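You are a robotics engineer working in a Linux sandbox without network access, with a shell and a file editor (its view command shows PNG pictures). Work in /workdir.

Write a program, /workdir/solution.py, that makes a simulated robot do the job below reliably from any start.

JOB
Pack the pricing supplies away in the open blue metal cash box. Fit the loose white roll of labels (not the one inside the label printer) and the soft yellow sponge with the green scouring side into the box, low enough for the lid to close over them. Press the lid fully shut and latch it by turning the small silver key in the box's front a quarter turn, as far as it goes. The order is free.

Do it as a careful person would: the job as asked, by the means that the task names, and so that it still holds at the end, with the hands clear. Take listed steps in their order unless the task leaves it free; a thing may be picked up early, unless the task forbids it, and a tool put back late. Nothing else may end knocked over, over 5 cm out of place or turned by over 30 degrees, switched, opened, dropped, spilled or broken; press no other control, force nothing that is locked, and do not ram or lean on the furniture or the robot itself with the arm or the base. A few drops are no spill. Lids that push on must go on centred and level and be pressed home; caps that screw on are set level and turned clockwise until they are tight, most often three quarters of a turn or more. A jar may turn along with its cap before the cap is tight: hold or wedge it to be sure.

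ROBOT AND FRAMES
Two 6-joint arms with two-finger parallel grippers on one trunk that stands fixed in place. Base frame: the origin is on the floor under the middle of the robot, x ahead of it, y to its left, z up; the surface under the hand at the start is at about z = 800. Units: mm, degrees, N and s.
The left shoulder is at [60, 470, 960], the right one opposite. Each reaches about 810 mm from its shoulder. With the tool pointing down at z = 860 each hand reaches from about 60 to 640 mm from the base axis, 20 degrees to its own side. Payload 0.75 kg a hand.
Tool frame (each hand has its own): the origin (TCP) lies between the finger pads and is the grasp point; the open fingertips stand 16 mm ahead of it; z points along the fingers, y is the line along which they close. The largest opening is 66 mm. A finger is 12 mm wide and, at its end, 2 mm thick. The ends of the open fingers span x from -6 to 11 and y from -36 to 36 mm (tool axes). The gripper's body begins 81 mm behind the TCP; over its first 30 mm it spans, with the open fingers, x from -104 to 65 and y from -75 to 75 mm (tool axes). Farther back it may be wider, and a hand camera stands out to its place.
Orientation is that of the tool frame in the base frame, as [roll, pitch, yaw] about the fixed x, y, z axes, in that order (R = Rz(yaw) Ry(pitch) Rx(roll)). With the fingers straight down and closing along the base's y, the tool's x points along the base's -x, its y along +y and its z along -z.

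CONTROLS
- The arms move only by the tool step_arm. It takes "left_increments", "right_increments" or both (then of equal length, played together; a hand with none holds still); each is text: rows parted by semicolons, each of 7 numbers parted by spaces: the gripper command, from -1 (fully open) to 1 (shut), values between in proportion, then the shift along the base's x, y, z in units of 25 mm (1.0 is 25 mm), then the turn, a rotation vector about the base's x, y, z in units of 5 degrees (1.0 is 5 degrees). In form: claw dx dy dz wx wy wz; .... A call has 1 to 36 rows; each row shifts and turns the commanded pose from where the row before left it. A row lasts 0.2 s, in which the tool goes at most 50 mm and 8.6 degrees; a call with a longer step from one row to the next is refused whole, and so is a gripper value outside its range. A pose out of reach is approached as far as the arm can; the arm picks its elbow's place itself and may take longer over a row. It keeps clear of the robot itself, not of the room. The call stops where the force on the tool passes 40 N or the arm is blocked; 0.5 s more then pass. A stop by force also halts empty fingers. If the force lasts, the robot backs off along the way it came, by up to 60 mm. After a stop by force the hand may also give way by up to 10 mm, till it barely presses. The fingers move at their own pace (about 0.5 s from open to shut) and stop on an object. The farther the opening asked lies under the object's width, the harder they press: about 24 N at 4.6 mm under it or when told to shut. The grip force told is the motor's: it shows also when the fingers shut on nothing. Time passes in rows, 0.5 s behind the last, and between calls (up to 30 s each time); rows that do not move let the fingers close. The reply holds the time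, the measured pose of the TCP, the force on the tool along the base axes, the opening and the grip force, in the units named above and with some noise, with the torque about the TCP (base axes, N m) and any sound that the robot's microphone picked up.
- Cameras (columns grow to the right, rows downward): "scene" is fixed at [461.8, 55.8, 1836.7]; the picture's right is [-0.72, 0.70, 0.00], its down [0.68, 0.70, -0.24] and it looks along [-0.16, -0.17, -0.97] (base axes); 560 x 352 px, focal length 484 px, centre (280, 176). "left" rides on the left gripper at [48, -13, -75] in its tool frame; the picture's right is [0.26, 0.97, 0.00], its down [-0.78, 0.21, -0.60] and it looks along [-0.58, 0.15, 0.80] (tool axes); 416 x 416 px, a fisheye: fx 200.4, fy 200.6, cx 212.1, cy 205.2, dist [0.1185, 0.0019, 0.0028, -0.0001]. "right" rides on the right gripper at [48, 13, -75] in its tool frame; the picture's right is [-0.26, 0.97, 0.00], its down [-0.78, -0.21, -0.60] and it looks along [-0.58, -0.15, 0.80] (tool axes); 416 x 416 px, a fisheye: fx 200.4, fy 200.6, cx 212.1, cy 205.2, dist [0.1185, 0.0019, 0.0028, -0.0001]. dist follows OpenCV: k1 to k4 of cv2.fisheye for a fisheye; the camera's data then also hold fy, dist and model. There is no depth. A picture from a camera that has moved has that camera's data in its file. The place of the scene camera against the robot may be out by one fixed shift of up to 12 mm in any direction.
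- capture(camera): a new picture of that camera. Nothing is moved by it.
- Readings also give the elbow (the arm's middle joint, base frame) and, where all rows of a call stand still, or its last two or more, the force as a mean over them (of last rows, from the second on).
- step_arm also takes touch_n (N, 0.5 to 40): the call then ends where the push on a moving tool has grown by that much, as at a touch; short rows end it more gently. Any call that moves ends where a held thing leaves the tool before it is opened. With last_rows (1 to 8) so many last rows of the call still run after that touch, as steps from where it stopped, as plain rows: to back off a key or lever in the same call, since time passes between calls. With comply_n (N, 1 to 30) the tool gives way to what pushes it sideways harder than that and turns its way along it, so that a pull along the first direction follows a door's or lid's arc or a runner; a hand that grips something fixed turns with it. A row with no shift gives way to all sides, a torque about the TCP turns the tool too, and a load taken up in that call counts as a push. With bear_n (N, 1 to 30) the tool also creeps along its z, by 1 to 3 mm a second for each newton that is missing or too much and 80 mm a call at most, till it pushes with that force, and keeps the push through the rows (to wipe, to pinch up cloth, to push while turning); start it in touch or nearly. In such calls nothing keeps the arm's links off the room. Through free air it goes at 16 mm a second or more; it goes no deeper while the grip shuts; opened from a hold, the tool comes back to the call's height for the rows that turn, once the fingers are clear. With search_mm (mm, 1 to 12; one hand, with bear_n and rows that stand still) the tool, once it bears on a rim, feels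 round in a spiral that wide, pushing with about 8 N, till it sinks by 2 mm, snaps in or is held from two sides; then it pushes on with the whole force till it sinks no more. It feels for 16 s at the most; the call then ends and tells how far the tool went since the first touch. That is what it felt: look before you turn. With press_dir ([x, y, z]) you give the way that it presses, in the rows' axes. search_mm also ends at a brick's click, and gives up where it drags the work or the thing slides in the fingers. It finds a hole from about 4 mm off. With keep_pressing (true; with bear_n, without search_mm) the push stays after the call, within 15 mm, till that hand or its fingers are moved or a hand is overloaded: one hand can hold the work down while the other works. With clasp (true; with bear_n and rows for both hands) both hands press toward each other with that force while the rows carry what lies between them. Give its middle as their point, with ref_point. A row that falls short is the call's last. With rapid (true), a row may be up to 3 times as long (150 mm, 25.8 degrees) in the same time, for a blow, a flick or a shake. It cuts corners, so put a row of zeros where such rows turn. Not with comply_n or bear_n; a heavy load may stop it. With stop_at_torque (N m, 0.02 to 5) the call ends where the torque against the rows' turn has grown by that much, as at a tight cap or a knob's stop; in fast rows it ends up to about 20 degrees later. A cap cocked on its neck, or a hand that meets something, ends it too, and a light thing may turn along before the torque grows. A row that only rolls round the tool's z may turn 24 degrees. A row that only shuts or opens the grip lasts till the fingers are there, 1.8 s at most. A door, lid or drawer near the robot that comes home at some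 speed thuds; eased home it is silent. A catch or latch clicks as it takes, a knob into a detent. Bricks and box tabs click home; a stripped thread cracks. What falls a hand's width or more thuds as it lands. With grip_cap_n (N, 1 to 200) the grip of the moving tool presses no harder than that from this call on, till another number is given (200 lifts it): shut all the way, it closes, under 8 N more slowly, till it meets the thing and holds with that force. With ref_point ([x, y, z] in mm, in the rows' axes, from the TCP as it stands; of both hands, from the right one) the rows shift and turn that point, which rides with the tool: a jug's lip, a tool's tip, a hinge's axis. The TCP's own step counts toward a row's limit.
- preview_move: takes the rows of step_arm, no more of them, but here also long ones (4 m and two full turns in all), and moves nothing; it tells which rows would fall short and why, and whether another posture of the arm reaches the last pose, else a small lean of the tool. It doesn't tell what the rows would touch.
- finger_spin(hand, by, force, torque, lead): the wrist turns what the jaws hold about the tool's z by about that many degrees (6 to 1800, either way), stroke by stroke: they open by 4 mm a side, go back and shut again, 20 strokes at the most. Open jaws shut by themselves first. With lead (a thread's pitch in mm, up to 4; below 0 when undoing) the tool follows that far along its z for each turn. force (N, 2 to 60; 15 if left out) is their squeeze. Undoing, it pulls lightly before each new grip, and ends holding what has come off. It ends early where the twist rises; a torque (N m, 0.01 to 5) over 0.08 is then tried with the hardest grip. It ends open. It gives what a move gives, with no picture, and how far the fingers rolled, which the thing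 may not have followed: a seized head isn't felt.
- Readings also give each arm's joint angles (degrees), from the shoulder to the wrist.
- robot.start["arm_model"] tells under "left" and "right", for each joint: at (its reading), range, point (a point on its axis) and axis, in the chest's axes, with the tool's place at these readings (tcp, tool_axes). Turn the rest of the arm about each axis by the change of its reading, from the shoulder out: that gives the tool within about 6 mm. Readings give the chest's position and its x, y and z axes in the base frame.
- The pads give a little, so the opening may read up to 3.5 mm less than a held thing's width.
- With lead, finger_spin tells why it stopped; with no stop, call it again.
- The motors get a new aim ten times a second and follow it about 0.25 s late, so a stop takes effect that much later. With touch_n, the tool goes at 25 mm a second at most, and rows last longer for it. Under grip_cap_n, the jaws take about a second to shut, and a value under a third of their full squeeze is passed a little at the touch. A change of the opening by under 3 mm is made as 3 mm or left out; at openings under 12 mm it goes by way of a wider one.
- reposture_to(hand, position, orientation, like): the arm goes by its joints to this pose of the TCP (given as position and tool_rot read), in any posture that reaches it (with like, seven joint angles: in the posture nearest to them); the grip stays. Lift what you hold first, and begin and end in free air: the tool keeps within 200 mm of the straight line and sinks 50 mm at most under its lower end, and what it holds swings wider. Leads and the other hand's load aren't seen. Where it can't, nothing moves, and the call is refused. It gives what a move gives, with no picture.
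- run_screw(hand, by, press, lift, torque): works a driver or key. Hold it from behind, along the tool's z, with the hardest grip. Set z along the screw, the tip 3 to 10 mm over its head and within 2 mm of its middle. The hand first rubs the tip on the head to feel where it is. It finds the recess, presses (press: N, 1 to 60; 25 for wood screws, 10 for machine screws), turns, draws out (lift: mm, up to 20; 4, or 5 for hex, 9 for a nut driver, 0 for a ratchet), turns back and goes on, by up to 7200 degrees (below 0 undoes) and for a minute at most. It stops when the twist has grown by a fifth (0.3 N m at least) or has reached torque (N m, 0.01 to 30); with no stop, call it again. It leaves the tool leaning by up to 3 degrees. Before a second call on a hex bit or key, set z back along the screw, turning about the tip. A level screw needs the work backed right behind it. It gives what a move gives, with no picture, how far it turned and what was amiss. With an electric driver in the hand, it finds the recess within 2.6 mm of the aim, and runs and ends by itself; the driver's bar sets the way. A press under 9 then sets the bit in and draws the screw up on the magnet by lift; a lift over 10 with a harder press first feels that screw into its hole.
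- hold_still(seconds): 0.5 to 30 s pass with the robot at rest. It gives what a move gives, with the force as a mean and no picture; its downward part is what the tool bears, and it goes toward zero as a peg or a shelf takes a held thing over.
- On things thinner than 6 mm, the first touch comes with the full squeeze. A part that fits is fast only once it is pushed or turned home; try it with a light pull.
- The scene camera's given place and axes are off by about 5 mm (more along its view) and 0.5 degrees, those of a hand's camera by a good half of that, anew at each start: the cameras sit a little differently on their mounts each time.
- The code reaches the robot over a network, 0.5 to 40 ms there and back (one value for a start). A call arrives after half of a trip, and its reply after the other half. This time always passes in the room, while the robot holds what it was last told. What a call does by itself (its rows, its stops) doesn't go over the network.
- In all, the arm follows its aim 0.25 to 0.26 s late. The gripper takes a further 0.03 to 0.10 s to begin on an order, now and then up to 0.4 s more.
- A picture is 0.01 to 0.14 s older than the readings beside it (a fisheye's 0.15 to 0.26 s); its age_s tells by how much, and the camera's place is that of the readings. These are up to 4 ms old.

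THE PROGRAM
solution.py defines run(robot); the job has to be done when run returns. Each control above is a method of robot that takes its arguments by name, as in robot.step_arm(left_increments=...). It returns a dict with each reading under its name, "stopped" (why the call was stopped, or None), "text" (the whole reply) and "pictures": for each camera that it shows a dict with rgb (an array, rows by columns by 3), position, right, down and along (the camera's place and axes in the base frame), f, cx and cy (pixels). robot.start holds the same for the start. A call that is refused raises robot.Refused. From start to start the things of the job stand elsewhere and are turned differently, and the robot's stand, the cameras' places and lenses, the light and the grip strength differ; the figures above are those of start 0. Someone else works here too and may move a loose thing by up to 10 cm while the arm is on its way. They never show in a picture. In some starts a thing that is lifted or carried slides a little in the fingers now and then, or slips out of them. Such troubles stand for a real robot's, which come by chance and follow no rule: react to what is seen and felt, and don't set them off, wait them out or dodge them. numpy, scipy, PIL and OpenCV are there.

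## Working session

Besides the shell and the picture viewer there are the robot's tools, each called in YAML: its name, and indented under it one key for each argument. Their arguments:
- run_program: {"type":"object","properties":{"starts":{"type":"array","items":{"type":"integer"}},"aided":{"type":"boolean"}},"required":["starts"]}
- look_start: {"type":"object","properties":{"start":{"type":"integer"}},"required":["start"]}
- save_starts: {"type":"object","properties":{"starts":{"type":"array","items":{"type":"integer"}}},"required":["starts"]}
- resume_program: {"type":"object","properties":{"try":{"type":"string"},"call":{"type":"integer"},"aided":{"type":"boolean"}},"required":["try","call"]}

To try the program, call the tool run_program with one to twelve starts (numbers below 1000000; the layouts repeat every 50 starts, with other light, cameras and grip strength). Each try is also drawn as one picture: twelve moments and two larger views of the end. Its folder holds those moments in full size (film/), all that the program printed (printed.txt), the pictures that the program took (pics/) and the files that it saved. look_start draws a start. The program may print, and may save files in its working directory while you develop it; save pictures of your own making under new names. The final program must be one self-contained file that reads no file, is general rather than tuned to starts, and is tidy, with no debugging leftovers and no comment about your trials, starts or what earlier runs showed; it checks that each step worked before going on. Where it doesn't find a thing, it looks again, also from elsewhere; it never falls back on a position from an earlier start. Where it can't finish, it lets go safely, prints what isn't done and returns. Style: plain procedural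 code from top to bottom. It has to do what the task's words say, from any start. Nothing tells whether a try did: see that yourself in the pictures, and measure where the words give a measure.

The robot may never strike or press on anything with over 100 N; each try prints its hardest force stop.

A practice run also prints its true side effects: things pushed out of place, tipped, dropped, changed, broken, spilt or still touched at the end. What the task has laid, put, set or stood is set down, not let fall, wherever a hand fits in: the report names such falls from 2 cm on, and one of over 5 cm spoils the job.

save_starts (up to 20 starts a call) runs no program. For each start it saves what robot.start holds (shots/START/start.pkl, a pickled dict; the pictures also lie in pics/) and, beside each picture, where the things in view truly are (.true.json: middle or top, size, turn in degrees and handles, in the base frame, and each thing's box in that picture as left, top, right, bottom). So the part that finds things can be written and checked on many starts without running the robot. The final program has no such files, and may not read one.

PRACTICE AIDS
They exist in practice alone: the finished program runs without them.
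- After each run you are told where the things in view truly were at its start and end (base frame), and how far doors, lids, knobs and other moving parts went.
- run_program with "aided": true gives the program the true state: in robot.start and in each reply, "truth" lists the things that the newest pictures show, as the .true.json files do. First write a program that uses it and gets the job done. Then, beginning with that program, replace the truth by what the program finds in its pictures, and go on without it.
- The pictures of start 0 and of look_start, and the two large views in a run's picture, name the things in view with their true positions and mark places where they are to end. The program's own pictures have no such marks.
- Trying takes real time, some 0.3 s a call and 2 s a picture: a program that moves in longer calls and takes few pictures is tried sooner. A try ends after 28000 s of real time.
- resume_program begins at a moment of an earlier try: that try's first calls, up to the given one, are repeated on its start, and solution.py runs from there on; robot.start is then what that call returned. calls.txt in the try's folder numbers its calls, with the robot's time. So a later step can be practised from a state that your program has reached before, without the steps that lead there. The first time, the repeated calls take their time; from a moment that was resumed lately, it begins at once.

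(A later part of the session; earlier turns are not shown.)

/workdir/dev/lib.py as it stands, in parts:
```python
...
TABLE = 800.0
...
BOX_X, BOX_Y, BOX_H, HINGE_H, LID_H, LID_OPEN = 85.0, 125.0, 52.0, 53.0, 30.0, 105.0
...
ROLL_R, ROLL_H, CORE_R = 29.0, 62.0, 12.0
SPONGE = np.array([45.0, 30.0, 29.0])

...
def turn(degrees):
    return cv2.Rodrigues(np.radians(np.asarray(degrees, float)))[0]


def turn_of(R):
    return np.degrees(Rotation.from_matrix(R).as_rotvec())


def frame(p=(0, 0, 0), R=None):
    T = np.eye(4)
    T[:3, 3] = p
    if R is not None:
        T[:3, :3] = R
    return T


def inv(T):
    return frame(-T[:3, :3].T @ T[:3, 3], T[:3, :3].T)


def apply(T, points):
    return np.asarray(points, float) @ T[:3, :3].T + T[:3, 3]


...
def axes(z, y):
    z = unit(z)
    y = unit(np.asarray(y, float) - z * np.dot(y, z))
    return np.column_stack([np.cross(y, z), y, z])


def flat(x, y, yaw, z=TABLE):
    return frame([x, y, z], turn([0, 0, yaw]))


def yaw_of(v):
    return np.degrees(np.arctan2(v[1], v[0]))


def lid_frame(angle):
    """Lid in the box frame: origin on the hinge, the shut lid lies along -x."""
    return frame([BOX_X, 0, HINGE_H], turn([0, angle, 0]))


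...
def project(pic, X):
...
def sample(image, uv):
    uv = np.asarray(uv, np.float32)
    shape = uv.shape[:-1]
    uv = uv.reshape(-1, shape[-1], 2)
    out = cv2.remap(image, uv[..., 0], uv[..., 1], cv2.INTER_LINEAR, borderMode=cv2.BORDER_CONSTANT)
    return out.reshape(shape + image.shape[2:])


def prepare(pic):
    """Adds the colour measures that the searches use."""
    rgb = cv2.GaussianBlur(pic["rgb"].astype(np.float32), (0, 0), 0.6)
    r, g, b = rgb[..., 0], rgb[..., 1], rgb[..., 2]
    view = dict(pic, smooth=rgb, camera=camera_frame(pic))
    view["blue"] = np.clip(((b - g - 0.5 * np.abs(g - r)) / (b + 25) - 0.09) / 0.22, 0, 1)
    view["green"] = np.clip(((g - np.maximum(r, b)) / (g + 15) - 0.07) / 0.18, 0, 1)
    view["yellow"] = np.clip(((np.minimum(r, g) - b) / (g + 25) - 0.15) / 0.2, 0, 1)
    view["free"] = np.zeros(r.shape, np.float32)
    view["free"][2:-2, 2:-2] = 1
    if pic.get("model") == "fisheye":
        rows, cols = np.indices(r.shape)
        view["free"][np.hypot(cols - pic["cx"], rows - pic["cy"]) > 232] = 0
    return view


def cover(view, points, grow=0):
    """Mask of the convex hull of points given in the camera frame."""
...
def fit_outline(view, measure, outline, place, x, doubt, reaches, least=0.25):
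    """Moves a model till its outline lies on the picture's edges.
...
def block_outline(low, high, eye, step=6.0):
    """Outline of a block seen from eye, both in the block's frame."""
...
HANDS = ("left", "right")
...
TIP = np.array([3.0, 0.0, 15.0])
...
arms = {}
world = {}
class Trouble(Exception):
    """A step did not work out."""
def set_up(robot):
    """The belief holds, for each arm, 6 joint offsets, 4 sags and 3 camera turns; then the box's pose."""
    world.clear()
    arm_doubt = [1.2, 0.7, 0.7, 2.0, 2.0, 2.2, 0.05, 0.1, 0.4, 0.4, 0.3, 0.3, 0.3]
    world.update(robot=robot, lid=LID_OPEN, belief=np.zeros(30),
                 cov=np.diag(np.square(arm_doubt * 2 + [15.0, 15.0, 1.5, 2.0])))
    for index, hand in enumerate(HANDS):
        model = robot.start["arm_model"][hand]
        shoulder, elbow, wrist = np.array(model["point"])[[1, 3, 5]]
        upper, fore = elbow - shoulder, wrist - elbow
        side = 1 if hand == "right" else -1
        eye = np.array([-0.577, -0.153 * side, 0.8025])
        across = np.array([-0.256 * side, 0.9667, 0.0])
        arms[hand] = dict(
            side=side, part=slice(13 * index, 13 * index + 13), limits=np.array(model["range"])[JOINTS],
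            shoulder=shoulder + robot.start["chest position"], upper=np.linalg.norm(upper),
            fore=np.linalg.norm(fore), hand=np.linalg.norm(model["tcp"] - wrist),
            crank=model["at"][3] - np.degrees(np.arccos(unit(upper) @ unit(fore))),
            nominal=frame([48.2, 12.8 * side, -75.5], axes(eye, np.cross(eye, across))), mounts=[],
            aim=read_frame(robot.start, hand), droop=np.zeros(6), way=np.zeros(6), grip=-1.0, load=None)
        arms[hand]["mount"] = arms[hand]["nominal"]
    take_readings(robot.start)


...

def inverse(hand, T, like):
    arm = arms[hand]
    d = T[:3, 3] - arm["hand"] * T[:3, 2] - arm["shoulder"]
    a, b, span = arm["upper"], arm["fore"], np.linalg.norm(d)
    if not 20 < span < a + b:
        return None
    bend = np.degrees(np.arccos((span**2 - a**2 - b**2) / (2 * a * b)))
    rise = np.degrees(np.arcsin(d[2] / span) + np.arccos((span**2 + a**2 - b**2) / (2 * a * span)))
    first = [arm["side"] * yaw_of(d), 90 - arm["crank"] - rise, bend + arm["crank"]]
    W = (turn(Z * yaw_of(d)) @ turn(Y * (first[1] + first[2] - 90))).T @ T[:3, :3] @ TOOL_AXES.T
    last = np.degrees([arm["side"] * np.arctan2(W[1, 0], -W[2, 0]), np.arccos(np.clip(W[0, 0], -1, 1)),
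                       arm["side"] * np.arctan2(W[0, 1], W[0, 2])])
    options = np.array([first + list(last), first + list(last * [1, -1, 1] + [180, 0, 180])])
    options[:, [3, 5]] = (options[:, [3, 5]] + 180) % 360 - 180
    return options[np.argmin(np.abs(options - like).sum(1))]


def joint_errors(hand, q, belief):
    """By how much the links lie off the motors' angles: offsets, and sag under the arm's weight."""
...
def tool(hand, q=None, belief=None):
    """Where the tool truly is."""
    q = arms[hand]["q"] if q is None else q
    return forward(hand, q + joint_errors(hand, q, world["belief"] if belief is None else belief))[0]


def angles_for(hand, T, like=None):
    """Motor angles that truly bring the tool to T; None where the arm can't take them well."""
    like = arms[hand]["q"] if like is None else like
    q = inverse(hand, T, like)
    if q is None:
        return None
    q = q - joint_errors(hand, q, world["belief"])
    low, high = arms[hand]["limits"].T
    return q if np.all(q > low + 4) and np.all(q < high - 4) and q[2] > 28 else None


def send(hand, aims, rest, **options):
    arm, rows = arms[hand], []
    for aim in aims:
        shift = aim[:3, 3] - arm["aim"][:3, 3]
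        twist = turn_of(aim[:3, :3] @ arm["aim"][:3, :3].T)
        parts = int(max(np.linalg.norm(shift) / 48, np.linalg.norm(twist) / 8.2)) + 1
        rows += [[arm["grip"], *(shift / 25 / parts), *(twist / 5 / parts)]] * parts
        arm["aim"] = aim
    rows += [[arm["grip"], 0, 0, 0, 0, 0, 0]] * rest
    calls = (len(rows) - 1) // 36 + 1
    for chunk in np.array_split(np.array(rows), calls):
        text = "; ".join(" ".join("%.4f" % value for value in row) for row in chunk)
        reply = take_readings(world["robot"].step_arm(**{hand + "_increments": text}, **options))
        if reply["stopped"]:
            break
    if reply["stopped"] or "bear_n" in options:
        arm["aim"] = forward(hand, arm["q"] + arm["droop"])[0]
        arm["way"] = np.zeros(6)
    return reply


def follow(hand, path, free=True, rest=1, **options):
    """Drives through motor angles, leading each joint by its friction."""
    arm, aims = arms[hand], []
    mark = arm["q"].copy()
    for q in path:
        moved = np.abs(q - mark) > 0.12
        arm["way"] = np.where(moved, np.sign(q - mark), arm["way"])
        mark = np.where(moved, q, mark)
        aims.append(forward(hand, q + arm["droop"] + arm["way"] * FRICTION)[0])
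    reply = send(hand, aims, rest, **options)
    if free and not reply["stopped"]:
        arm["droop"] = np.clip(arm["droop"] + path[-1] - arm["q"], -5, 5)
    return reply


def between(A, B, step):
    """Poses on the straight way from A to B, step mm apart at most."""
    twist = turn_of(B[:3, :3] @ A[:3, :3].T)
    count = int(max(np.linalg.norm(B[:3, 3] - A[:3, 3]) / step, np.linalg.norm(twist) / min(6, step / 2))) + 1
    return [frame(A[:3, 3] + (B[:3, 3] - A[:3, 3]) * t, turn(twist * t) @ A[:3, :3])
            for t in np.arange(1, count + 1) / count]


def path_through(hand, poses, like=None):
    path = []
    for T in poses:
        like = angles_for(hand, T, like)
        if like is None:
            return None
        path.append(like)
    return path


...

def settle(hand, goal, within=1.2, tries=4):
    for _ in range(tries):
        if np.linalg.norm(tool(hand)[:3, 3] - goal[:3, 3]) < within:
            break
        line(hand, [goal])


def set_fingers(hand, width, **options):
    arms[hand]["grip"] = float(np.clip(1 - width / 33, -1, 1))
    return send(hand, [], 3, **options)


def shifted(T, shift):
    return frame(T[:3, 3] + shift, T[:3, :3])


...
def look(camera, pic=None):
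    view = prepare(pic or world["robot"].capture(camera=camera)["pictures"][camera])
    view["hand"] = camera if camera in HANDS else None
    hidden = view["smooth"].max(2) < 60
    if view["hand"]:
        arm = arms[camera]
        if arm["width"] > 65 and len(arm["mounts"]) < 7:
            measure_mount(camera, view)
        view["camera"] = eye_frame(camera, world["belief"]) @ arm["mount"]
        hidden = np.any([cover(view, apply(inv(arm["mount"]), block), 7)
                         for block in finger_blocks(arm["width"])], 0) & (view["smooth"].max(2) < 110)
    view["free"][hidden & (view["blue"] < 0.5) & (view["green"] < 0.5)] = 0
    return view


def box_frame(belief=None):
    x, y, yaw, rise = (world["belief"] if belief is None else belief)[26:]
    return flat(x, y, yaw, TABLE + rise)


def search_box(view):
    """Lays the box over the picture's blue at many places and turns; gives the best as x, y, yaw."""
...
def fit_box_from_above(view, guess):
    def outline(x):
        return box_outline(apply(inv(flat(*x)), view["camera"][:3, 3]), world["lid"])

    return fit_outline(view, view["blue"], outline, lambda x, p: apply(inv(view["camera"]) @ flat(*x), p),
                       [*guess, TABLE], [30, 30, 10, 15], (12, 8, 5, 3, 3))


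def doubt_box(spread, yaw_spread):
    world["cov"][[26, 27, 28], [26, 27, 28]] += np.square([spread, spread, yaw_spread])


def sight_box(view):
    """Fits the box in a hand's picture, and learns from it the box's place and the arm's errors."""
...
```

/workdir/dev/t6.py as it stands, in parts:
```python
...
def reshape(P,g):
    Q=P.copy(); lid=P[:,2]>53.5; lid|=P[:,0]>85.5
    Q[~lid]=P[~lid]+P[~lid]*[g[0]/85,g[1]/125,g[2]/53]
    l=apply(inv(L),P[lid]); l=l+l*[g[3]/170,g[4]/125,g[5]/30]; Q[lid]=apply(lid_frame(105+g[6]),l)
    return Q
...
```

View /workdir/dev/a.png

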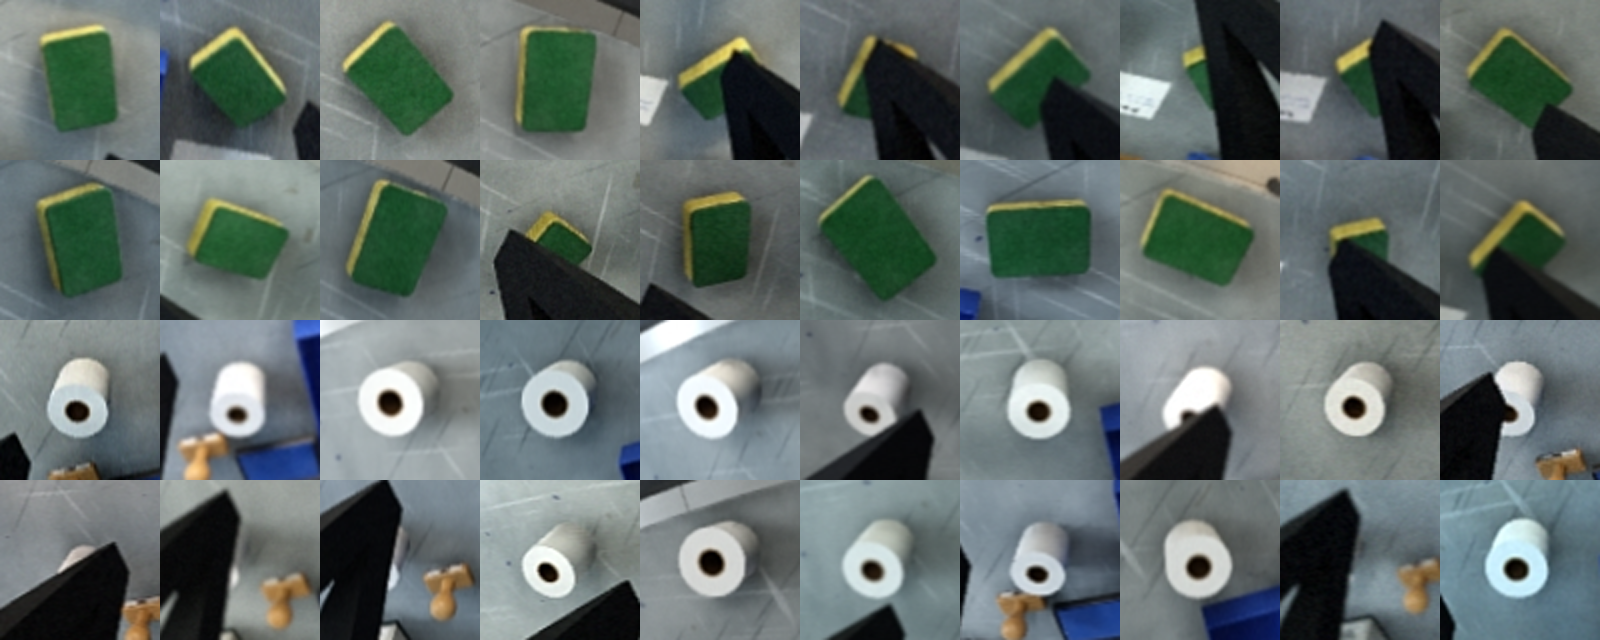

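```bash
cd /workdir; cat > dev/p4_things.py <<'E'


# ---------------------------------------------------------------- seeing the roll and the sponge

def overhead(view, z, window, step):
    """Points on a level within window (x from, x to, y from, y to), and their pixels."""
    grid = np.mgrid[window[0]:window[1]:step, window[2]:window[3]:step, z:z + 1][..., 0].transpose(1, 2, 0)
    return grid, project(view, apply(inv(view["camera"]), grid))


def offsets(step, reach=75):
    return np.mgrid[-(reach // step):reach // step + 1, -(reach // step):reach // step + 1] * float(step)


def mean_over(image, mask):
    return cv2.filter2D(image, -1, (mask / mask.sum()).astype(np.float32))


def circle(radius, z, count=36):
    a = np.linspace(0, 2 * np.pi, count, endpoint=False)
    return np.array([np.column_stack([r * np.cos(a + da), r * np.sin(a + da), np.full(count, z)])
                     for r, da in ((radius, 0), (radius, 0.05), (radius - 1, 0))])


def find_standing_roll(view, window, floor):
    """A dark core in an even white ring that is brighter than its surroundings."""
    grid, uv = overhead(view, floor + ROLL_H, window, 3)
    white, r = sample(view["smooth"].min(2), uv), np.hypot(*offsets(3, 45))
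    ring = (r > 17) & (r < 25)
    level = mean_over(white, ring) + 10
    score = (cv2.erode(white, ring.astype(np.uint8)) - mean_over(white, r < 8)) / level
    score *= np.clip((level / (mean_over(white, (r > 33) & (r < 45)) + 10) - 0.95) / 0.2, 0, 1)
    best = np.unravel_index(score.argmax(), score.shape)
    if score[best] < 0.3:
        return None
    dark = np.clip(1 - view["smooth"].min(2) / level[best], 0, 1)
    fit = fit_outline(dict(view, free=np.ones_like(dark)), dark, lambda x: circle(CORE_R, ROLL_H),
                      lambda x, p: apply(inv(view["camera"]), p + [x[0], x[1], floor]),
                      grid[best][:2], [8, 8], (6, 3, 2), 0.15)
    if fit["share"] < 0.6:
        return None
    return dict(pose=flat(*fit["x"], 0, floor), half=np.array([ROLL_R, ROLL_R]), height=ROLL_H, round=True,
                score=score[best], share=fit["share"])


def search_block(view, measure, window, z, half):
    """The place and turn at which a rectangle is best filled, with little around it."""
    grid, uv = overhead(view, z, window, 4)
    free, image = sample(view["free"], uv), sample(measure * view["free"], uv)
    u, v = offsets(4)
    best = (0.0, None)
    for yaw in range(0, 180, 10):
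        c, s = np.cos(np.radians(yaw)), np.sin(np.radians(yaw))
        out = np.maximum(np.abs(c * u + s * v) - half[0], np.abs(c * v - s * u) - half[1])
        inside, around = out < -2, (out > 4) & (out < 16)
        score = (mean_over(image, inside) / np.maximum(mean_over(free, inside), 0.7)
                 - 1.2 * mean_over(image, around) / np.maximum(mean_over(free, around), 0.5))
        if score.max() > best[0]:
            best = (score.max(), [*grid[np.unravel_index(score.argmax(), score.shape)][:2], yaw])
    return best


def find_sponge(view, window, floor):
    """A green or yellow block, flat or on its long side."""
    measure = np.maximum(view["green"], view["yellow"])
    length, width, thick = SPONGE
    for half, height, top in (((length, width), thick, view["green"]), ((length, width), thick, measure),
                              ((length, thick / 2), 2 * width, measure)):
        score, guess = search_block(view, top, window, floor + height - 4, half)
        if score < 0.45:
            continue

        def outline(x):
            eye = apply(inv(flat(*x, floor)), view["camera"][:3, 3])
            return block_outline([-half[0], -half[1], 2], [*half, height], eye, 4.0)

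        fit = fit_outline(view, measure, outline, lambda x, p: apply(inv(view["camera"]) @ flat(*x, floor), p),
                          guess, [12, 12, 10], (12, 8, 4, 3))
        if fit["share"] > 0.5:
            return dict(pose=flat(*fit["x"], floor), half=np.array(half), height=height, round=False,
                        score=score, share=fit["share"])
    return None
E
python - <<'E'
s=open('/workdir/dev/p1_core.py').read()
s=s.replace('''    view["yellow"] = np.clip(((np.minimum(r, g) - b) / (g + 25) - 0.15) / 0.2, 0, 1)
''','''    view["yellow"] = np.clip(((np.minimum(r, g) - b) / (g + 25) - 0.15) / 0.2, 0, 1) \\
        * np.clip(((g + 3) / (r + 3) - 0.72) / 0.08, 0, 1)
''')
open('/workdir/dev/p1_core.py','w').write(s)
E
cat > dev/mklib.sh <<'E'
cd /workdir; cat dev/p[0-9]_*.py > dev/lib.py
E
cat > dev/b.sh <<'E'
#!/bin/bash
cd /workdir; cat dev/p[0-9]_*.py > dev/lib.py; cat dev/lib.py "$@" dev/logger.py > solution.py
E
bash dev/mklib.sh
cat > dev/t10.py <<'E'
import sys,time; sys.path.insert(0,'dev')
from lib import *
import pickle,json,glob
np.set_printoptions(precision=1,suppress=True,linewidth=200)
class R: pass
for n in range(30):
    r=R(); r.start=pickle.load(open(f'shots/{n}/start.pkl','rb')); set_up(r)
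    T={}
    for c in ('scene','left','right'):
        for t in json.load(open(f'shots/{n}/pics/000_{c}.true.json'))['things']: T[t['name']]=t
    bx,by=T['cash box lid']['pivot'][:2]; bx-=85
    W=(140,bx+190,by-560,by+520); out=[]
    t0=time.time()
    for c in ('scene','left','right'):
        v=look(c,r.start['pictures'][c])
        for name,f in (('label roll',find_standing_roll),('sponge',find_sponge)):
            g=f(v,W,800.)
            if g: out.append('%s/%s %4.0f %.2f %.2f%s'%(c[0],name[0],np.linalg.norm(g['pose'][:2,3]-T[name]['centre'][:2]),g['score'],g['share'],'S' if name=='sponge' and g['height']>40 else ''))
    print(n,'%.1fs'%(time.time()-t0),' | '.join(out))
E
python dev/t10.py
```

```text
0 0.7s s/l   15 0.85 1.00 | s/s   14 0.92 0.75 | l/l   47 0.43 1.00 | l/s   24 0.95 0.81 | r/l   16 0.85 1.00 | r/s   18 0.99 0.92
1 0.7s s/l    6 0.93 1.00 | s/s    9 0.97 0.63 | l/s   21 0.96 0.90 | r/l   15 0.84 1.00 | r/s   15 0.98 0.60
2 0.8s s/l   10 0.94 1.00 | s/s   20 0.97 0.93 | l/s   17 0.98 0.94 | r/l   19 0.92 1.00 | r/s   57 0.78 0.57
3 0.7s s/l    1 0.91 1.00 | s/s    5 0.99 1.00 | l/s    8 0.97 0.86 | r/s   22 0.78 0.77
4 0.7s s/l    5 0.89 1.00 | s/s   13 0.97 0.76 | l/l   22 0.91 1.00 | l/s   21 0.74 0.78 | r/l   16 0.93 1.00 | r/s   13 0.96 0.58
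5 0.8s s/s   19 1.00 0.97 | l/s   15 0.60 0.68 | r/l   31 0.91 1.00 | r/s   38 0.97 0.79
6 0.6s s/l    6 0.88 1.00 | s/s   14 0.94 0.81 | l/s   23 0.93 0.79 | r/l   24 0.52 1.00 | r/s   22 0.93 0.91
7 1.0s s/l    2 0.86 1.00 | s/s    3 0.95 0.85 | l/s   29 0.49 1.00 | r/l   14 0.86 1.00
8 1.0s s/l   10 0.84 1.00 | s/s   10 0.98 0.98 | l/s   24 0.66 0.85
9 0.8s s/l   16 0.92 1.00 | s/s   14 0.96 0.72 | l/l   39 0.68 1.00 | l/s   28 0.92 0.72 | r/l   18 0.92 1.00 | r/s   25 0.68 0.93
10 1.0s s/l   11 0.91 1.00 | s/s    8 0.96 0.86 | l/l   15 0.76 1.00 | l/s   31 0.98 0.88
11 1.3s s/l   16 0.87 1.00 | s/s   22 0.95 0.87
12 0.8s s/l   16 0.91 1.00 | s/s    8 0.99 0.98 | l/l   19 0.68 1.00 | l/s   23 0.93 0.90 | r/s   20 0.86 0.64
13 0.6s s/l   16 0.90 1.00 | s/s   14 0.99 0.96 | l/s   13 1.00 0.93 | r/s   15 0.97 0.90
14 1.0s s/l   13 0.89 1.00 | s/s   13 0.98 0.74 | l/s   32 0.71 0.96 | r/l    9 0.90 1.00
15 0.7s s/l   10 0.93 1.00 | s/s    9 0.97 0.75 | l/l   10 0.92 1.00 | l/s   18 0.97 0.94 | r/l    4 0.94 1.00 | r/s   30 0.74 0.91
16 0.7s s/l    7 0.89 1.00 | s/s    4 0.93 0.80 | l/s   28 0.96 0.86 | r/l   13 0.84 1.00 | r/s   16 0.94 0.96
17 0.7s s/l    7 0.86 1.00 | s/s    4 0.97 0.75 | l/s   14 0.99 0.87 | r/l   20 0.83 1.00 | r/s   29 0.91 0.94
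18 0.7s s/l   12 0.91 1.00 | s/s   12 0.98 0.97 | l/l   23 0.78 1.00 | l/s   23 0.96 0.93 | r/l   24 0.92 1.00 | r/s   36 1.00 0.90
19 1.2s s/l    6 0.78 1.00 | s/s   13 0.97 1.00 | r/s  204 0.61 0.53
20 0.7s s/l   15 0.93 1.00 | s/s   16 0.98 0.62 | l/l   17 0.83 1.00 | l/s   29 0.88 0.65 | r/l   12 0.90 1.00 | r/s   35 0.97 0.91
21 0.7s s/l   15 0.90 1.00 | s/s   12 0.95 0.97 | l/l   36 0.91 1.00 | l/s   10 0.98 0.89 | r/l    2 0.92 1.00 | r/s    9 0.98 0.98
22 1.1s s/l    8 0.93 1.00 | s/s   11 0.97 0.95 | l/l   62 0.60 1.00 | l/s   27 0.99 0.74 | r/l   12 0.81 1.00
23 1.1s s/l    9 0.90 1.00 | s/s    4 0.97 0.80 | l/s   33 0.96 0.92 | r/l   16 0.88 1.00
24 0.7s s/l   27 0.86 1.00 | s/s   25 0.93 0.68 | l/l   26 0.84 1.00 | l/s   22 0.88 0.94 | r/l   14 0.88 1.00 | r/s   18 0.81 0.60
25 1.0s s/l   22 0.92 1.00 | s/s   22 1.00 0.74 | l/l   16 0.85 1.00 | l/s    7 0.98 0.73 | r/l   10 0.91 1.00
26 1.0s s/l    5 0.87 1.00 | s/s    2 0.98 0.55 | l/s   51 0.91 0.80
27 1.0s s/l   15 0.90 1.00 | s/s   10 0.96 0.65 | l/s   35 0.94 0.84 | r/l   18 0.92 1.00
28 0.7s s/l   11 0.87 1.00 | s/s   12 0.98 1.00 | l/l   12 0.79 1.00 | l/s   18 0.96 0.95 | r/l   16 0.73 1.00 | r/s   17 0.96 1.00
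29 1.0s s/l    8 0.85 1.00 | s/s    8 0.98 1.00 | l/l   16 0.80 1.00 | l/s   13 0.99 1.00
```

```bash
cd /workdir; sed -i 's/if score < 0.45:/if score < 0.65:/' dev/p4_things.py
python - <<'E'
s=open('/workdir/dev/p2_arm.py').read()
old=s[s.index('def angles_for'):s.index('def send(')]
new='''def angles_for(hand, T):
    """Motor angles that truly bring the tool to T; None where the arm can't take them well."""
    q = inverse(hand, T)
    if q is None:
        return None
    q = q - joint_errors(hand, q, world["belief"])
    low, high = arms[hand]["limits"].T
    return q if np.all(q > low + 4) and np.all(q < high - 4) and q[2] > 28 and q[4] > 10 else None


'''
s=s.replace(old,new)
s=s.replace('def inverse(hand, T, like):','def inverse(hand, T, like=None):')
s=s.replace('return options[np.argmin(np.abs(options - like).sum(1))]','return options[0 if like is None else np.argmin(np.abs(options - like).sum(1))]')
old=s[s.index('def path_through'):s.index('def settle')]
new='''def path_through(hand, poses):
    path = [angles_for(hand, T) for T in poses]
    if any(q is None for q in path) or np.abs(np.diff(path, axis=0)).max(initial=0) > 60:
        return None
    return path


def line(hand, goals, step=15.0, **options):
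    """Straight moves through the goals."""
    poses = [tool(hand)]
    for goal in goals:
        poses += between(poses[-1], goal, step)
    path = path_through(hand, poses[1:])
    if path is None:
        raise Trouble("the %s arm can't reach that far" % hand)
    return follow(hand, path, **options)


'''
s=s.replace(old,new)
s=s.replace('''        arm["droop"] = np.clip(arm["droop"] + path[-1] - arm["q"], -5, 5)
''','''        miss = path[-1] - arm["q"]
        if abs(arm["q"][4]) < 25:  # with a nearly straight wrist only the sum of its two rolls tells
            miss[[3, 5]] = (miss[3] + miss[5]) / 2
        arm["droop"] = np.clip(arm["droop"] + miss, -5, 5)
''')
s=s.replace('world.update(robot=robot, lid=LID_OPEN, belief=np.zeros(30),','world.update(robot=robot, lid=LID_OPEN, things={}, scene_shift=np.zeros(3), belief=np.zeros(30),')
s=s.replace('grip=-1.0, load=None)','grip=-1.0, tuned=False)')
open('/workdir/dev/p2_arm.py','w').write(s)
s=open('/workdir/dev/p3_see.py').read()
s=s.replace('''    view["free"][hidden &''','''    else:
        view["camera"] = shifted(view["camera"], world["scene_shift"])
    view["free"][hidden &''')
open('/workdir/dev/p3_see.py','w').write(s)
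E
cat > dev/p5_plan.py <<'E'


# ---------------------------------------------------------------- keeping clear

def cage(*rings):
    """Points on the edges of a body given by its cross-sections (x from, x to, y from, y to, z)."""
    corners = np.array([[[x0, y0, z], [x1, y0, z], [x1, y1, z], [x0, y1, z]] for x0, x1, y0, y1, z in rings], float)
    starts = np.vstack([*corners, *corners[:-1]])
    ends = np.vstack([*np.roll(corners, 1, 1), *corners[1:]])
    return np.vstack([np.linspace(a, b, int(np.linalg.norm(b - a) / 9) + 2)[:-1] for a, b in zip(starts, ends)]
                     + [corners[-1]])


FINGER = cage((-2, 8, 0, 2, 16), (-6, 14, 0, 9, -2), (-22, 31, 0, 25, -42), (-18, 28, 0, 25, -76))
BODY = np.vstack([cage((-23, 23, -76, 76, -76), (-23, 23, -76, 76, -97)),
                  cage((30, 66, -23, 23, -72), (30, 66, -23, 23, -90)),
                  cage((-112, -62, -24, 24, -100), (-112, -35, -24, 24, -135)),
                  cage((-35, 30, -25, 25, -90), (-35, 35, -35, 35, -220))])


def hand_points(width):
    finger = FINGER + Y * width / 2
    return np.vstack([finger, finger * [1, -1, 1], BODY])


def block_gap(points, low, high):
    out = np.maximum(np.asarray(low) - points, points - np.asarray(high))
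    return (np.linalg.norm(np.maximum(out, 0), axis=1) + np.minimum(out.max(1), 0)).min()


def thing_points(thing):
    """Points on a thing's outside, in its own frame."""
    if thing["round"]:
        return np.vstack([circle(ROLL_R, z, 20)[0] for z in (0, ROLL_H)])
    x, y = thing["half"]
    return cage((-x, x, -y, y, 0), (-x, x, -y, y, thing["height"]))


def gap_to_things(points, but=None):
    return min([block_gap(apply(inv(thing["pose"]), points), [*-thing["half"], 0], [*thing["half"], thing["height"]])
                for name, thing in world["things"].items() if name != but] + [100.0])


def gap_to_box(points):
    points = apply(inv(box_frame()), points)
    out = np.abs(points[:, :2]) - [BOX_X, BOX_Y]
    beside = np.linalg.norm(np.maximum(out, 0), axis=1) - np.minimum(out.max(1) + 2, 0)
    walls = np.hypot(beside, np.maximum(points[:, 2] - BOX_H, 0)).min()
    lid = block_gap(apply(inv(lid_frame(world["lid"])), points), [-2 * BOX_X - 8, -BOX_Y, 0], [0, BOX_Y, LID_H])
    return min(walls, lid)


def room(T, width, but=None):
    """The gripper's least distance from the box, the things and, but for its fingers, the table."""
    points = apply(T, hand_points(width))
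    return min(gap_to_box(points), gap_to_things(points, but), apply(T, BODY)[:, 2].min() - box_frame()[2, 3])


def clutter_under(T):
    """How much of the gripper would stand before other coloured things in the scene's picture."""
    view = world["scene"]
    points = apply(T, hand_points(66))
    return sample(view["clutter"], project(view, apply(inv(view["camera"]), points))[None]).mean()


def strain(hand, poses):
    """Grows as the arm nears its limits at one of these poses; infinite where it can't reach."""
    path = [angles_for(hand, T) for T in poses]
    if any(q is None for q in path) or np.abs(np.diff(path, axis=0)).max(initial=0) > 120:
        return np.inf
    return max(np.maximum([48 - q[2], 30 - q[4], q[4] - 108, abs(q[3]) - 120, abs(q[5]) - 120], 0)
               @ [0.4, 0.5, 0.3, 0.2, 0.2] for q in path)


def rest_pose(hand):
    return frame([240, -400 * arms[hand]["side"], 1060], axes(-Z, Y))


def travel(hand, goal, step=35.0, load=None):
    """Goes through free air by the simplest route that keeps clear; load gives a held thing's points."""
    arm, start = arms[hand], tool(hand)
    points = hand_points(arm["width"])
    points = points if load is None else np.vstack([points, load])

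    def gap(T):
        placed = apply(T, points)
        return min(gap_to_box(placed), placed[:, 2].min() - TABLE - 60)

    needed, best = min(25, gap(start) - 3, gap(goal) - 3), (-np.inf, None)
    middle = frame([270, -220 * arm["side"], 1040], axes(-Z, Y))
    back, ahead = shifted(start, -70 * start[:3, 2]), shifted(goal, -70 * goal[:3, 2])
    for stops in ([], [shifted(start, 50 * Z), shifted(goal, 50 * Z)], [back, ahead], [middle], [back, middle, ahead],
                  [shifted(start, 50 * Z), middle, shifted(goal, [-50, 0, 50])]):
        corners = [arm["q"]] + [angles_for(hand, T) for T in stops + [goal]]
        if any(q is None for q in corners):
            continue
        path = []
        for a, b in zip(corners, corners[1:]):
            length = np.linalg.norm(np.diff([tool(hand, q)[:3, 3] for q in np.linspace(a, b, 5)], axis=0), axis=1).sum()
            path += list(np.linspace(a, b, int(max(length, 5 * np.abs(b - a).max()) / step) + 2)[1:])
        least = min(gap(tool(hand, q)) for q in path)
        if least > best[0]:
            best = (least, path)
        if least >= needed:
            break
    if best[0] < min(needed, 5):
        raise Trouble("the %s arm finds no free way" % hand)
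    reply = follow(hand, best[1], rest=2)
    if reply["stopped"]:
        raise Trouble("the %s arm was stopped: %s" % (hand, reply["stopped"]))


def park(hand):
    if np.linalg.norm(tool(hand)[:3, 3] - rest_pose(hand)[:3, 3]) > 40:
        travel(hand, rest_pose(hand))


# ---------------------------------------------------------------- planning a carry

def tip_height(thing):
    return max(8.0, thing["height"] - 38)


def grip_frame(thing, tilt, flip):
    """The tool in the thing's frame, leaning back along the thing's length."""
    R = axes(turn(Y * -tilt) @ -Z, Y * flip)
    return frame(Z * tip_height(thing) - R @ (TIP - 12 * Z) - 12 * R[2, 2] * Z, R)


def hover(thing, grip, above):
    """The gripping pose raised till the fingertips are this far above the thing."""
    return shifted(grip, Z * (thing["height"] - tip_height(thing) + above))


def inside_box(thing, pose):
    """By how much a thing at this pose (in the box frame) keeps off the walls and the lock."""
    points = apply(pose, thing_points(thing))
    lock = block_gap(points * [1, 1, 0], [-BOX_X, -22, 0], [-BOX_X + 26, 22, 0])
    return min((np.array([BOX_X, BOX_Y]) - 2 - np.abs(points[:, :2])).min(), lock)


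def best_pick(hand, name, grip, near=None):
    """The cost and the thing's frame for the best way to take it with this grip."""
    thing, options = world["things"][name], []
    outward = yaw_of(thing["pose"][:3, 3] - arms[hand]["shoulder"])
    for yaw in range(0, 360, 20 if thing["round"] else 180):
        pose = thing["pose"] @ flat(0, 0, yaw, 0)
        T = pose @ grip
        cost = strain(hand, [T, hover(thing, T, 70), shifted(T, CARRY * Z)])
        if np.isfinite(cost):
            gap = min(room(T, 66, name), room(hover(thing, T, 10), 66, name))
            cost += 2 * max(0, 20 - gap) + 100 * (gap < 3) + 80 * clutter_under(T)
            cost += 3 * abs(np.sin(np.radians(yaw_of(pose[:3, 0]) - outward))) * thing["round"]
            cost += 0.03 * np.linalg.norm(turn_of(T[:3, :3] @ (rest_pose(hand) if near is None else near)[:3, :3].T))
            options.append((cost, yaw, pose))
    return min(options)[::2] if options else (np.inf, None)


def best_place(hand, name, grip):
    """The cost and the thing's frame (in the box frame) for the best way to set it down with this grip."""
    thing, box, options = world["things"][name], box_frame(), []
    side = -1 if name == "roll" else 1
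    for x, y, yaw in np.mgrid[-32:15:14, 48:85:12, -120:121:15].reshape(3, -1).T:
        spot = flat(x, side * y, yaw, FLOOR)
        T = box @ spot @ grip
        if inverse(hand, shifted(T, CARRY * Z)) is None:
            continue
        margin = min(inside_box(thing, spot), gap_to_things(apply(box @ spot, thing_points(thing)), name), y - 35)
        cost = strain(hand, [T, shifted(T, CARRY * Z)]) if margin > 10 else np.inf
        if np.isfinite(cost):
            gap = min(room(T, 66, name), room(shifted(T, CARRY * Z), 66, name))
            cost += 2 * max(0, 22 - gap) + 100 * (gap < 6) + max(0, 22 - margin) + 0.01 * abs(yaw)
            options.append((cost, len(options), spot))
    return min(options)[::2] if options else (np.inf, None)


def plan_carry(name):
    """Chooses the hand and the grip with which the thing is best taken and set down in the box."""
    thing, best = world["things"][name], (90.0, None)
    for tilt in (0, 12, 24, 34, 44):
        for hand in HANDS:
            for flip in (1, -1):
                grip = grip_frame(thing, tilt, flip)
                cost = 0.3 * tilt + 6 * (flip < 0) + best_pick(hand, name, grip)[0]
                if cost < best[0]:
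                    cost += best_place(hand, name, grip)[0]
                if cost < best[0]:
                    best = (cost, (hand, grip))
    if best[1] is None:
        raise Trouble("no hand can take the %s to the box" % name)
    return best[1]
E
python - <<'E'
s=open('/workdir/dev/p1_core.py').read()
s=s.replace("SPONGE = np.array([45.0, 30.0, 29.0])","SPONGE = np.array([45.0, 30.0, 29.0])  # half its length, half its width, its height\nFLOOR = 3.0\nCARRY = 72.0  # how high a thing is lifted to pass over the box's wall")
open('/workdir/dev/p1_core.py','w').write(s)
E
cat > dev/p6_find.py <<'E'


# ---------------------------------------------------------------- finding things

def move_box_belief(x, y, yaw):
    world["belief"] = np.concatenate([world["belief"][:26], [x, y, yaw], world["belief"][29:]])
    world["cov"] = world["cov"].copy()
    doubt_box(15, 3)


def box_from_above(view):
    guess = search_box(view)
    fit = fit_box_from_above(view, guess) if guess else dict(share=0)
    return fit["x"] if fit["share"] > 0.3 else None


def sight(hand):
    """The box as this hand sees it now, also if it was moved; None if it can't be made out."""
    view = look(hand)
    box = sight_box(view)
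    for camera in (hand, "scene"):
        if box is None:
            guess = search_box(view) if camera == hand else box_from_above(look("scene"))
            if guess is not None:
                kept = world["belief"], world["cov"]
                move_box_belief(*guess[:3])
                box = sight_box(view)
                if box is None:
                    world["belief"], world["cov"] = kept
    return box


def viewpoints(hand):
    """Reachable poses from which the hand's camera sees the whole box."""
    box, side = box_frame(), arms[hand]["side"]
    for swing, distance, pitch, roll in ((10, 270, 45, 0), (45, 250, 60, 25), (45, 260, 54, -30), (15, 235, 42, 10),
                                         (55, 300, 52, 0), (35, 310, 46, -20), (60, 330, 48, 25), (25, 340, 42, 10)):
        d = box[:3, :3] @ turn(Z * swing * side) @ turn(Y * pitch) @ X
        T = frame(apply(box, [-10, 0, 0]) - distance * d, axes(d, np.cross(Z, d)) @ turn(Z * roll * side))
        if strain(hand, [T]) < 8:
            yield T


def take_turn(hand):
    """Puts the other hand away. At a hand's first turn, learns its errors from views of the box."""
    park(HANDS[hand == "left"])
    if arms[hand]["tuned"]:
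        return
    set_fingers(hand, 66)
    seen = 0
    for T in viewpoints(hand):
        travel(hand, T)
        seen += sight(hand) is not None
        if seen == 4:
            break
    if seen < 2:
        raise Trouble("the %s hand's camera doesn't make out the box" % hand)
    arms[hand]["tuned"] = True


def look_over_table():
    """Takes the scene's picture with both hands away; notes the box and what else stands about."""
    for hand in HANDS:
        park(hand)
    view = look("scene")
    found = box_from_above(view)
    if found is not None:
        shift = box_frame()[:3, 3] - found[[0, 1, 3]]
        if not world["scene_shift"].any() and any(arm["tuned"] for arm in arms.values()) and np.hypot(*shift[:2]) < 30:
            world["scene_shift"] = shift
            view["camera"] = shifted(view["camera"], shift)
        elif np.hypot(*shift[:2]) > 15:
            move_box_belief(*found[:3])
    high, low = view["smooth"].max(2), view["smooth"].min(2)
    clutter = ((high - low) / (high + 20) > 0.35) & (view["blue"] < 0.3)
    view["clutter"] = cv2.GaussianBlur(cv2.dilate(clutter.astype(np.float32), np.ones((7, 7))), (0, 0), 3)
    world["scene"] = view
    return view


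def find_thing(name, view, window):
    thing = (find_standing_roll if name == "roll" else find_sponge)(view, window, box_frame()[2, 3] + 1)
    if thing:
        world["things"][name] = thing
    return thing


def around(point, reach):
    return point[0] - reach, point[0] + reach, point[1] - reach, point[1] + reach


def locate(name):
    """Looks for a thing from above, then with the hands' cameras along the table."""
    view = look_over_table()
    x, y = box_frame()[:2, 3]
    table = (130, x + 190, y - 560, y + 520)
    thing = find_thing(name, view, table)
    for hand in HANDS[::-1] if name == "roll" else HANDS:
        for ahead, aside in ((260, 330), (300, 150), (380, 380), (200, 460)):
            if thing is None:
                take_turn(hand)
                travel(hand, frame([ahead, -aside * arms[hand]["side"], 1040], axes([0.45, 0, -1], Y)))
                thing = find_thing(name, look(hand), table)
    if thing is None:
        world["things"].pop(name, None)
        raise Trouble("the %s is nowhere to be seen" % name)
    view["clutter"][cover(view, apply(inv(view["camera"]) @ thing["pose"], thing_points(thing)[::4]), 14)] = 0
    return thing
E
bash dev/mklib.sh
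cat > dev/t11.py <<'E'
import sys,time; sys.path.insert(0,'dev')
import lib
from lib import *
import pickle,json,glob
np.set_printoptions(precision=0,suppress=True,linewidth=200)
class R: pass
for n in (0,1,2,4,5,7,11,16,17,18,22,25,26,28):
    r=R(); r.start=pickle.load(open(f'shots/{n}/start.pkl','rb')); set_up(r)
    T={}
    for c in ('scene','left','right'):
        for t in json.load(open(f'shots/{n}/pics/000_{c}.true.json'))['things']: T[t['name']]=t
    bx,by=T['cash box lid']['pivot'][:2]; bx-=85; world['belief'][26:28]=bx,by
    lib.park=lambda h:None
    r.capture=lambda camera: r.start
    v=look_over_table(); world['belief'][26:28]=bx,by
    c=np.array(T['sponge']['corners'])[:,:2]; e1=c[1]-c[0];e2=c[2]-c[1]
    if np.linalg.norm(e1)<np.linalg.norm(e2): e1=e2
    world['things']={'roll':dict(pose=flat(*T['label roll']['centre'][:2],0),half=np.array([29.,29]),height=62,round=True),'sponge':dict(pose=flat(*T['sponge']['centre'][:2],yaw_of(e1)),half=np.array([48.,33]),height=32,round=False)}
    th=world['things']['sponge']; v["clutter"][cover(v, apply(inv(v["camera"]) @ th["pose"], thing_points(th)[::4]), 14)] = 0
    print(n,(bx,by),'views',[len(list(viewpoints(h))) for h in HANDS])
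    for name in ('roll','sponge'):
        t0=time.time()
        try: hand,grip=plan_carry(name)
        except Trouble as e: print('   ',e); continue
        c1,p=best_pick(hand,name,grip); c2,s=best_place(hand,name,grip); G=box_frame()@s@grip
        print('   ',name,hand,'tilt %.0f flip %.0f'%(np.degrees(np.arccos(-grip[2,2])),grip[1,1]),'pick %.1f'%c1,angles_for(hand,p@grip),'place %.1f'%c2,s[:2,3],'%.0f'%yaw_of(s[:3,0]),angles_for(hand,G),'room %.0f'%room(G,66,name),'%.1fs'%(time.time()-t0))
        world['things'][name]['pose']=box_frame()@s
E
python dev/t11.py
```

```text
0 (471.0, -50.0) views [8, 8]
    roll right tilt 0 flip 1 pick 1.8 [ 29.  22. 105.   0.  54. -11.] place 0.6 [ -4. -60.] -60 [ 41.  45.  61.   0.  73. 101.] room 26 0.8s
    sponge left tilt 24 flip 1 pick 1.0 [ 59.  20. 116. -34.  46. 108.] place 15.7 [-4. 60.] -90 [ 43.  51.  56.  21.  57. -56.] room 18 0.9s
1 (471.0, 0.0) views [8, 8]
    roll right tilt 12 flip 1 pick 1.5 [35. 27. 97. -4. 45. 18.] place 0.8 [ -4. -60.] 75 [ 43.  46.  61.   7.  63. -35.] room 25 1.0s
    sponge left tilt 12 flip 1 pick 3.8 [  33.   27.  100.   15.   55. -103.] place 7.9 [-4. 60.] -90 [ 42.  49.  59.  10.  64. -51.] room 23 1.2s
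2 (491.0, -85.0) views [8, 8]
    roll right tilt 0 flip 1 pick 2.2 [ 11.  -5. 144.   0.  41.  -9.] place 0.6 [ -4. -60.] -60 [37. 44. 64.  0. 72. 97.] room 26 0.9s
    sponge left tilt 34 flip -1 pick 2.1 [ 32.  23. 117.  47.  50.  57.] place 23.4 [-4. 48.] -90 [ 43.  59.  45.  30.  55. 120.] room 17 1.1s
4 (471.0, -100.0) views [8, 8]
    roll right tilt 0 flip 1 pick 1.9 [ 40.  11. 122.   0.  47.  -0.] place 0.6 [ -4. -60.] -60 [37. 39. 74.  0. 67. 97.] room 26 0.9s
    sponge left tilt 24 flip 1 pick 4.8 [ 27.  23. 110.   8.  23. -15.] place 46.1 [-4. 48.] -60 [ 51.  59.  41.   4.  56. -11.] room 7 0.3s
5 (471.0, 0.0) views [8, 8]
    roll right tilt 0 flip 1 pick 1.3 [ 42.   3. 134.   0.  43.   2.] place 4.4 [ -4. -72.] -75 [ 44.  52.  49.   0.  79. 119.] room 25 1.0s
    sponge left tilt 12 flip 1 pick 0.4 [ 22.  16. 120.  -8.  34.  27.] place 7.9 [-4. 60.] -90 [ 42.  49.  59.  10.  64. -51.] room 23 0.8s
7 (521.0, 50.0) views [8, 8]
    roll left tilt 44 flip 1 pick 3.8 [ 66.  54.  57. -34.  33.  49.] place 0.8 [ 10. -60.] -75 [ 38.  53.  58.  41.  39. -63.] room 23 1.3s
    sponge left tilt 12 flip 1 pick 1.5 [ 16.  28.  98. -14.  49.  73.] place 7.9 [-4. 60.] -90 [ 35.  51.  55.  11.  67. -58.] room 23 1.1s
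11 (471.0, 0.0) views [8, 8]
    roll right tilt 12 flip 1 pick 0.8 [ 20.  18. 112.   0.  38.  -0.] place 0.8 [ -4. -60.] 75 [ 43.  46.  61.   7.  63. -35.] room 25 0.9s
    sponge left tilt 12 flip 1 pick 3.3 [  9.  23. 107.  13.  42. -56.] place 7.9 [-4. 60.] -90 [ 42.  49.  59.  10.  64. -51.] room 23 0.9s
16 (519.0, 104.0) views [8, 8]
    roll right tilt 34 flip -1 pick 1.9 [40. 38. 83. -0. 92. -0.] place 33.8 [-18. -72.] 90 [ 41.  61.  39.  29.  60. 121.] room 10 0.8s
    sponge left tilt 0 flip 1 pick 1.6 [ 42.   7. 132.   0.  41.  96.] place 7.9 [-4. 60.] -90 [ 34.  48.  59.   0.  73. -56.] room 25 0.7s
17 (471.0, 0.0) views [8, 8]
    roll right tilt 12 flip 1 pick 3.0 [33. 25. 99. -4. 44. 15.] place 0.8 [ -4. -60.] 75 [ 43.  46.  61.   7.  63. -35.] room 25 1.0s
    sponge left tilt 12 flip 1 pick 2.2 [ 48.  17. 118.   9.  35. -31.] place 7.9 [-4. 60.] -90 [ 42.  49.  59.  10.  64. -51.] room 23 0.7s
18 (521.0, -50.0) views [8, 8]
    roll right tilt 12 flip 1 pick 1.5 [ 45.  20. 108.  -2.  40.   6.] place 0.8 [ -4. -60.] 75 [ 36.  48.  58.   8.  65. -42.] room 25 1.2s
    sponge left tilt 34 flip -1 pick 2.7 [ 32.  16. 129.  61.  35.  63.] place 22.6 [-4. 48.] -90 [ 38.  59.  45.  32.  57. 115.] room 17 0.8s
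22 (558.0, 121.0) views [8, 8]
    no hand can take the roll to the box
    sponge left tilt 0 flip 1 pick 2.2 [ 33.  20. 112.   0.  48. 107.] place 11.2 [-4. 60.] 90 [ 30.  54.  48.   0.  78. 120.] room 25 0.9s
25 (471.0, 50.0) views [8, 8]
    roll right tilt 24 flip 1 pick 2.6 [ 60.  17. 117. -31.  31.  64.] place 0.9 [ -4. -60.] 90 [ 43.  50.  56.  20.  59. -55.] room 25 1.0s
    sponge left tilt 0 flip 1 pick 0.1 [  7.  16. 118.   0.  46.   6.] place 7.9 [-4. 60.] -90 [ 42.  47.  61.   0.  72. -48.] room 25 0.9s
26 (523.0, 68.0) views [8, 8]
    roll right tilt 34 flip -1 pick 2.1 [34. 39. 83. -3. 92. -5.] place 14.0 [ -4. -60.] 90 [ 38.  60.  41.  30.  61. 118.] room 19 1.2s
    sponge left tilt 12 flip 1 pick 1.3 [  8.  24. 105.  10.  41. -39.] place 7.9 [-4. 60.] -90 [ 33.  49.  59.  11.  66. -61.] room 23 1.0s
28 (521.0, 50.0) views [8, 8]
    roll right tilt 24 flip 1 pick 2.0 [ 46.  23. 106. -21.  30.  42.] place 20.1 [ -4. -60.] 75 [ 41.  57.  42.  15.  61. -39.] room 16 1.2s
    sponge left tilt 12 flip 1 pick 0.5 [ 37.  12. 126. -10.  32.  33.] place 7.9 [-4. 60.] -90 [ 35.  51.  55.  11.  67. -58.] room 23 0.7s
```

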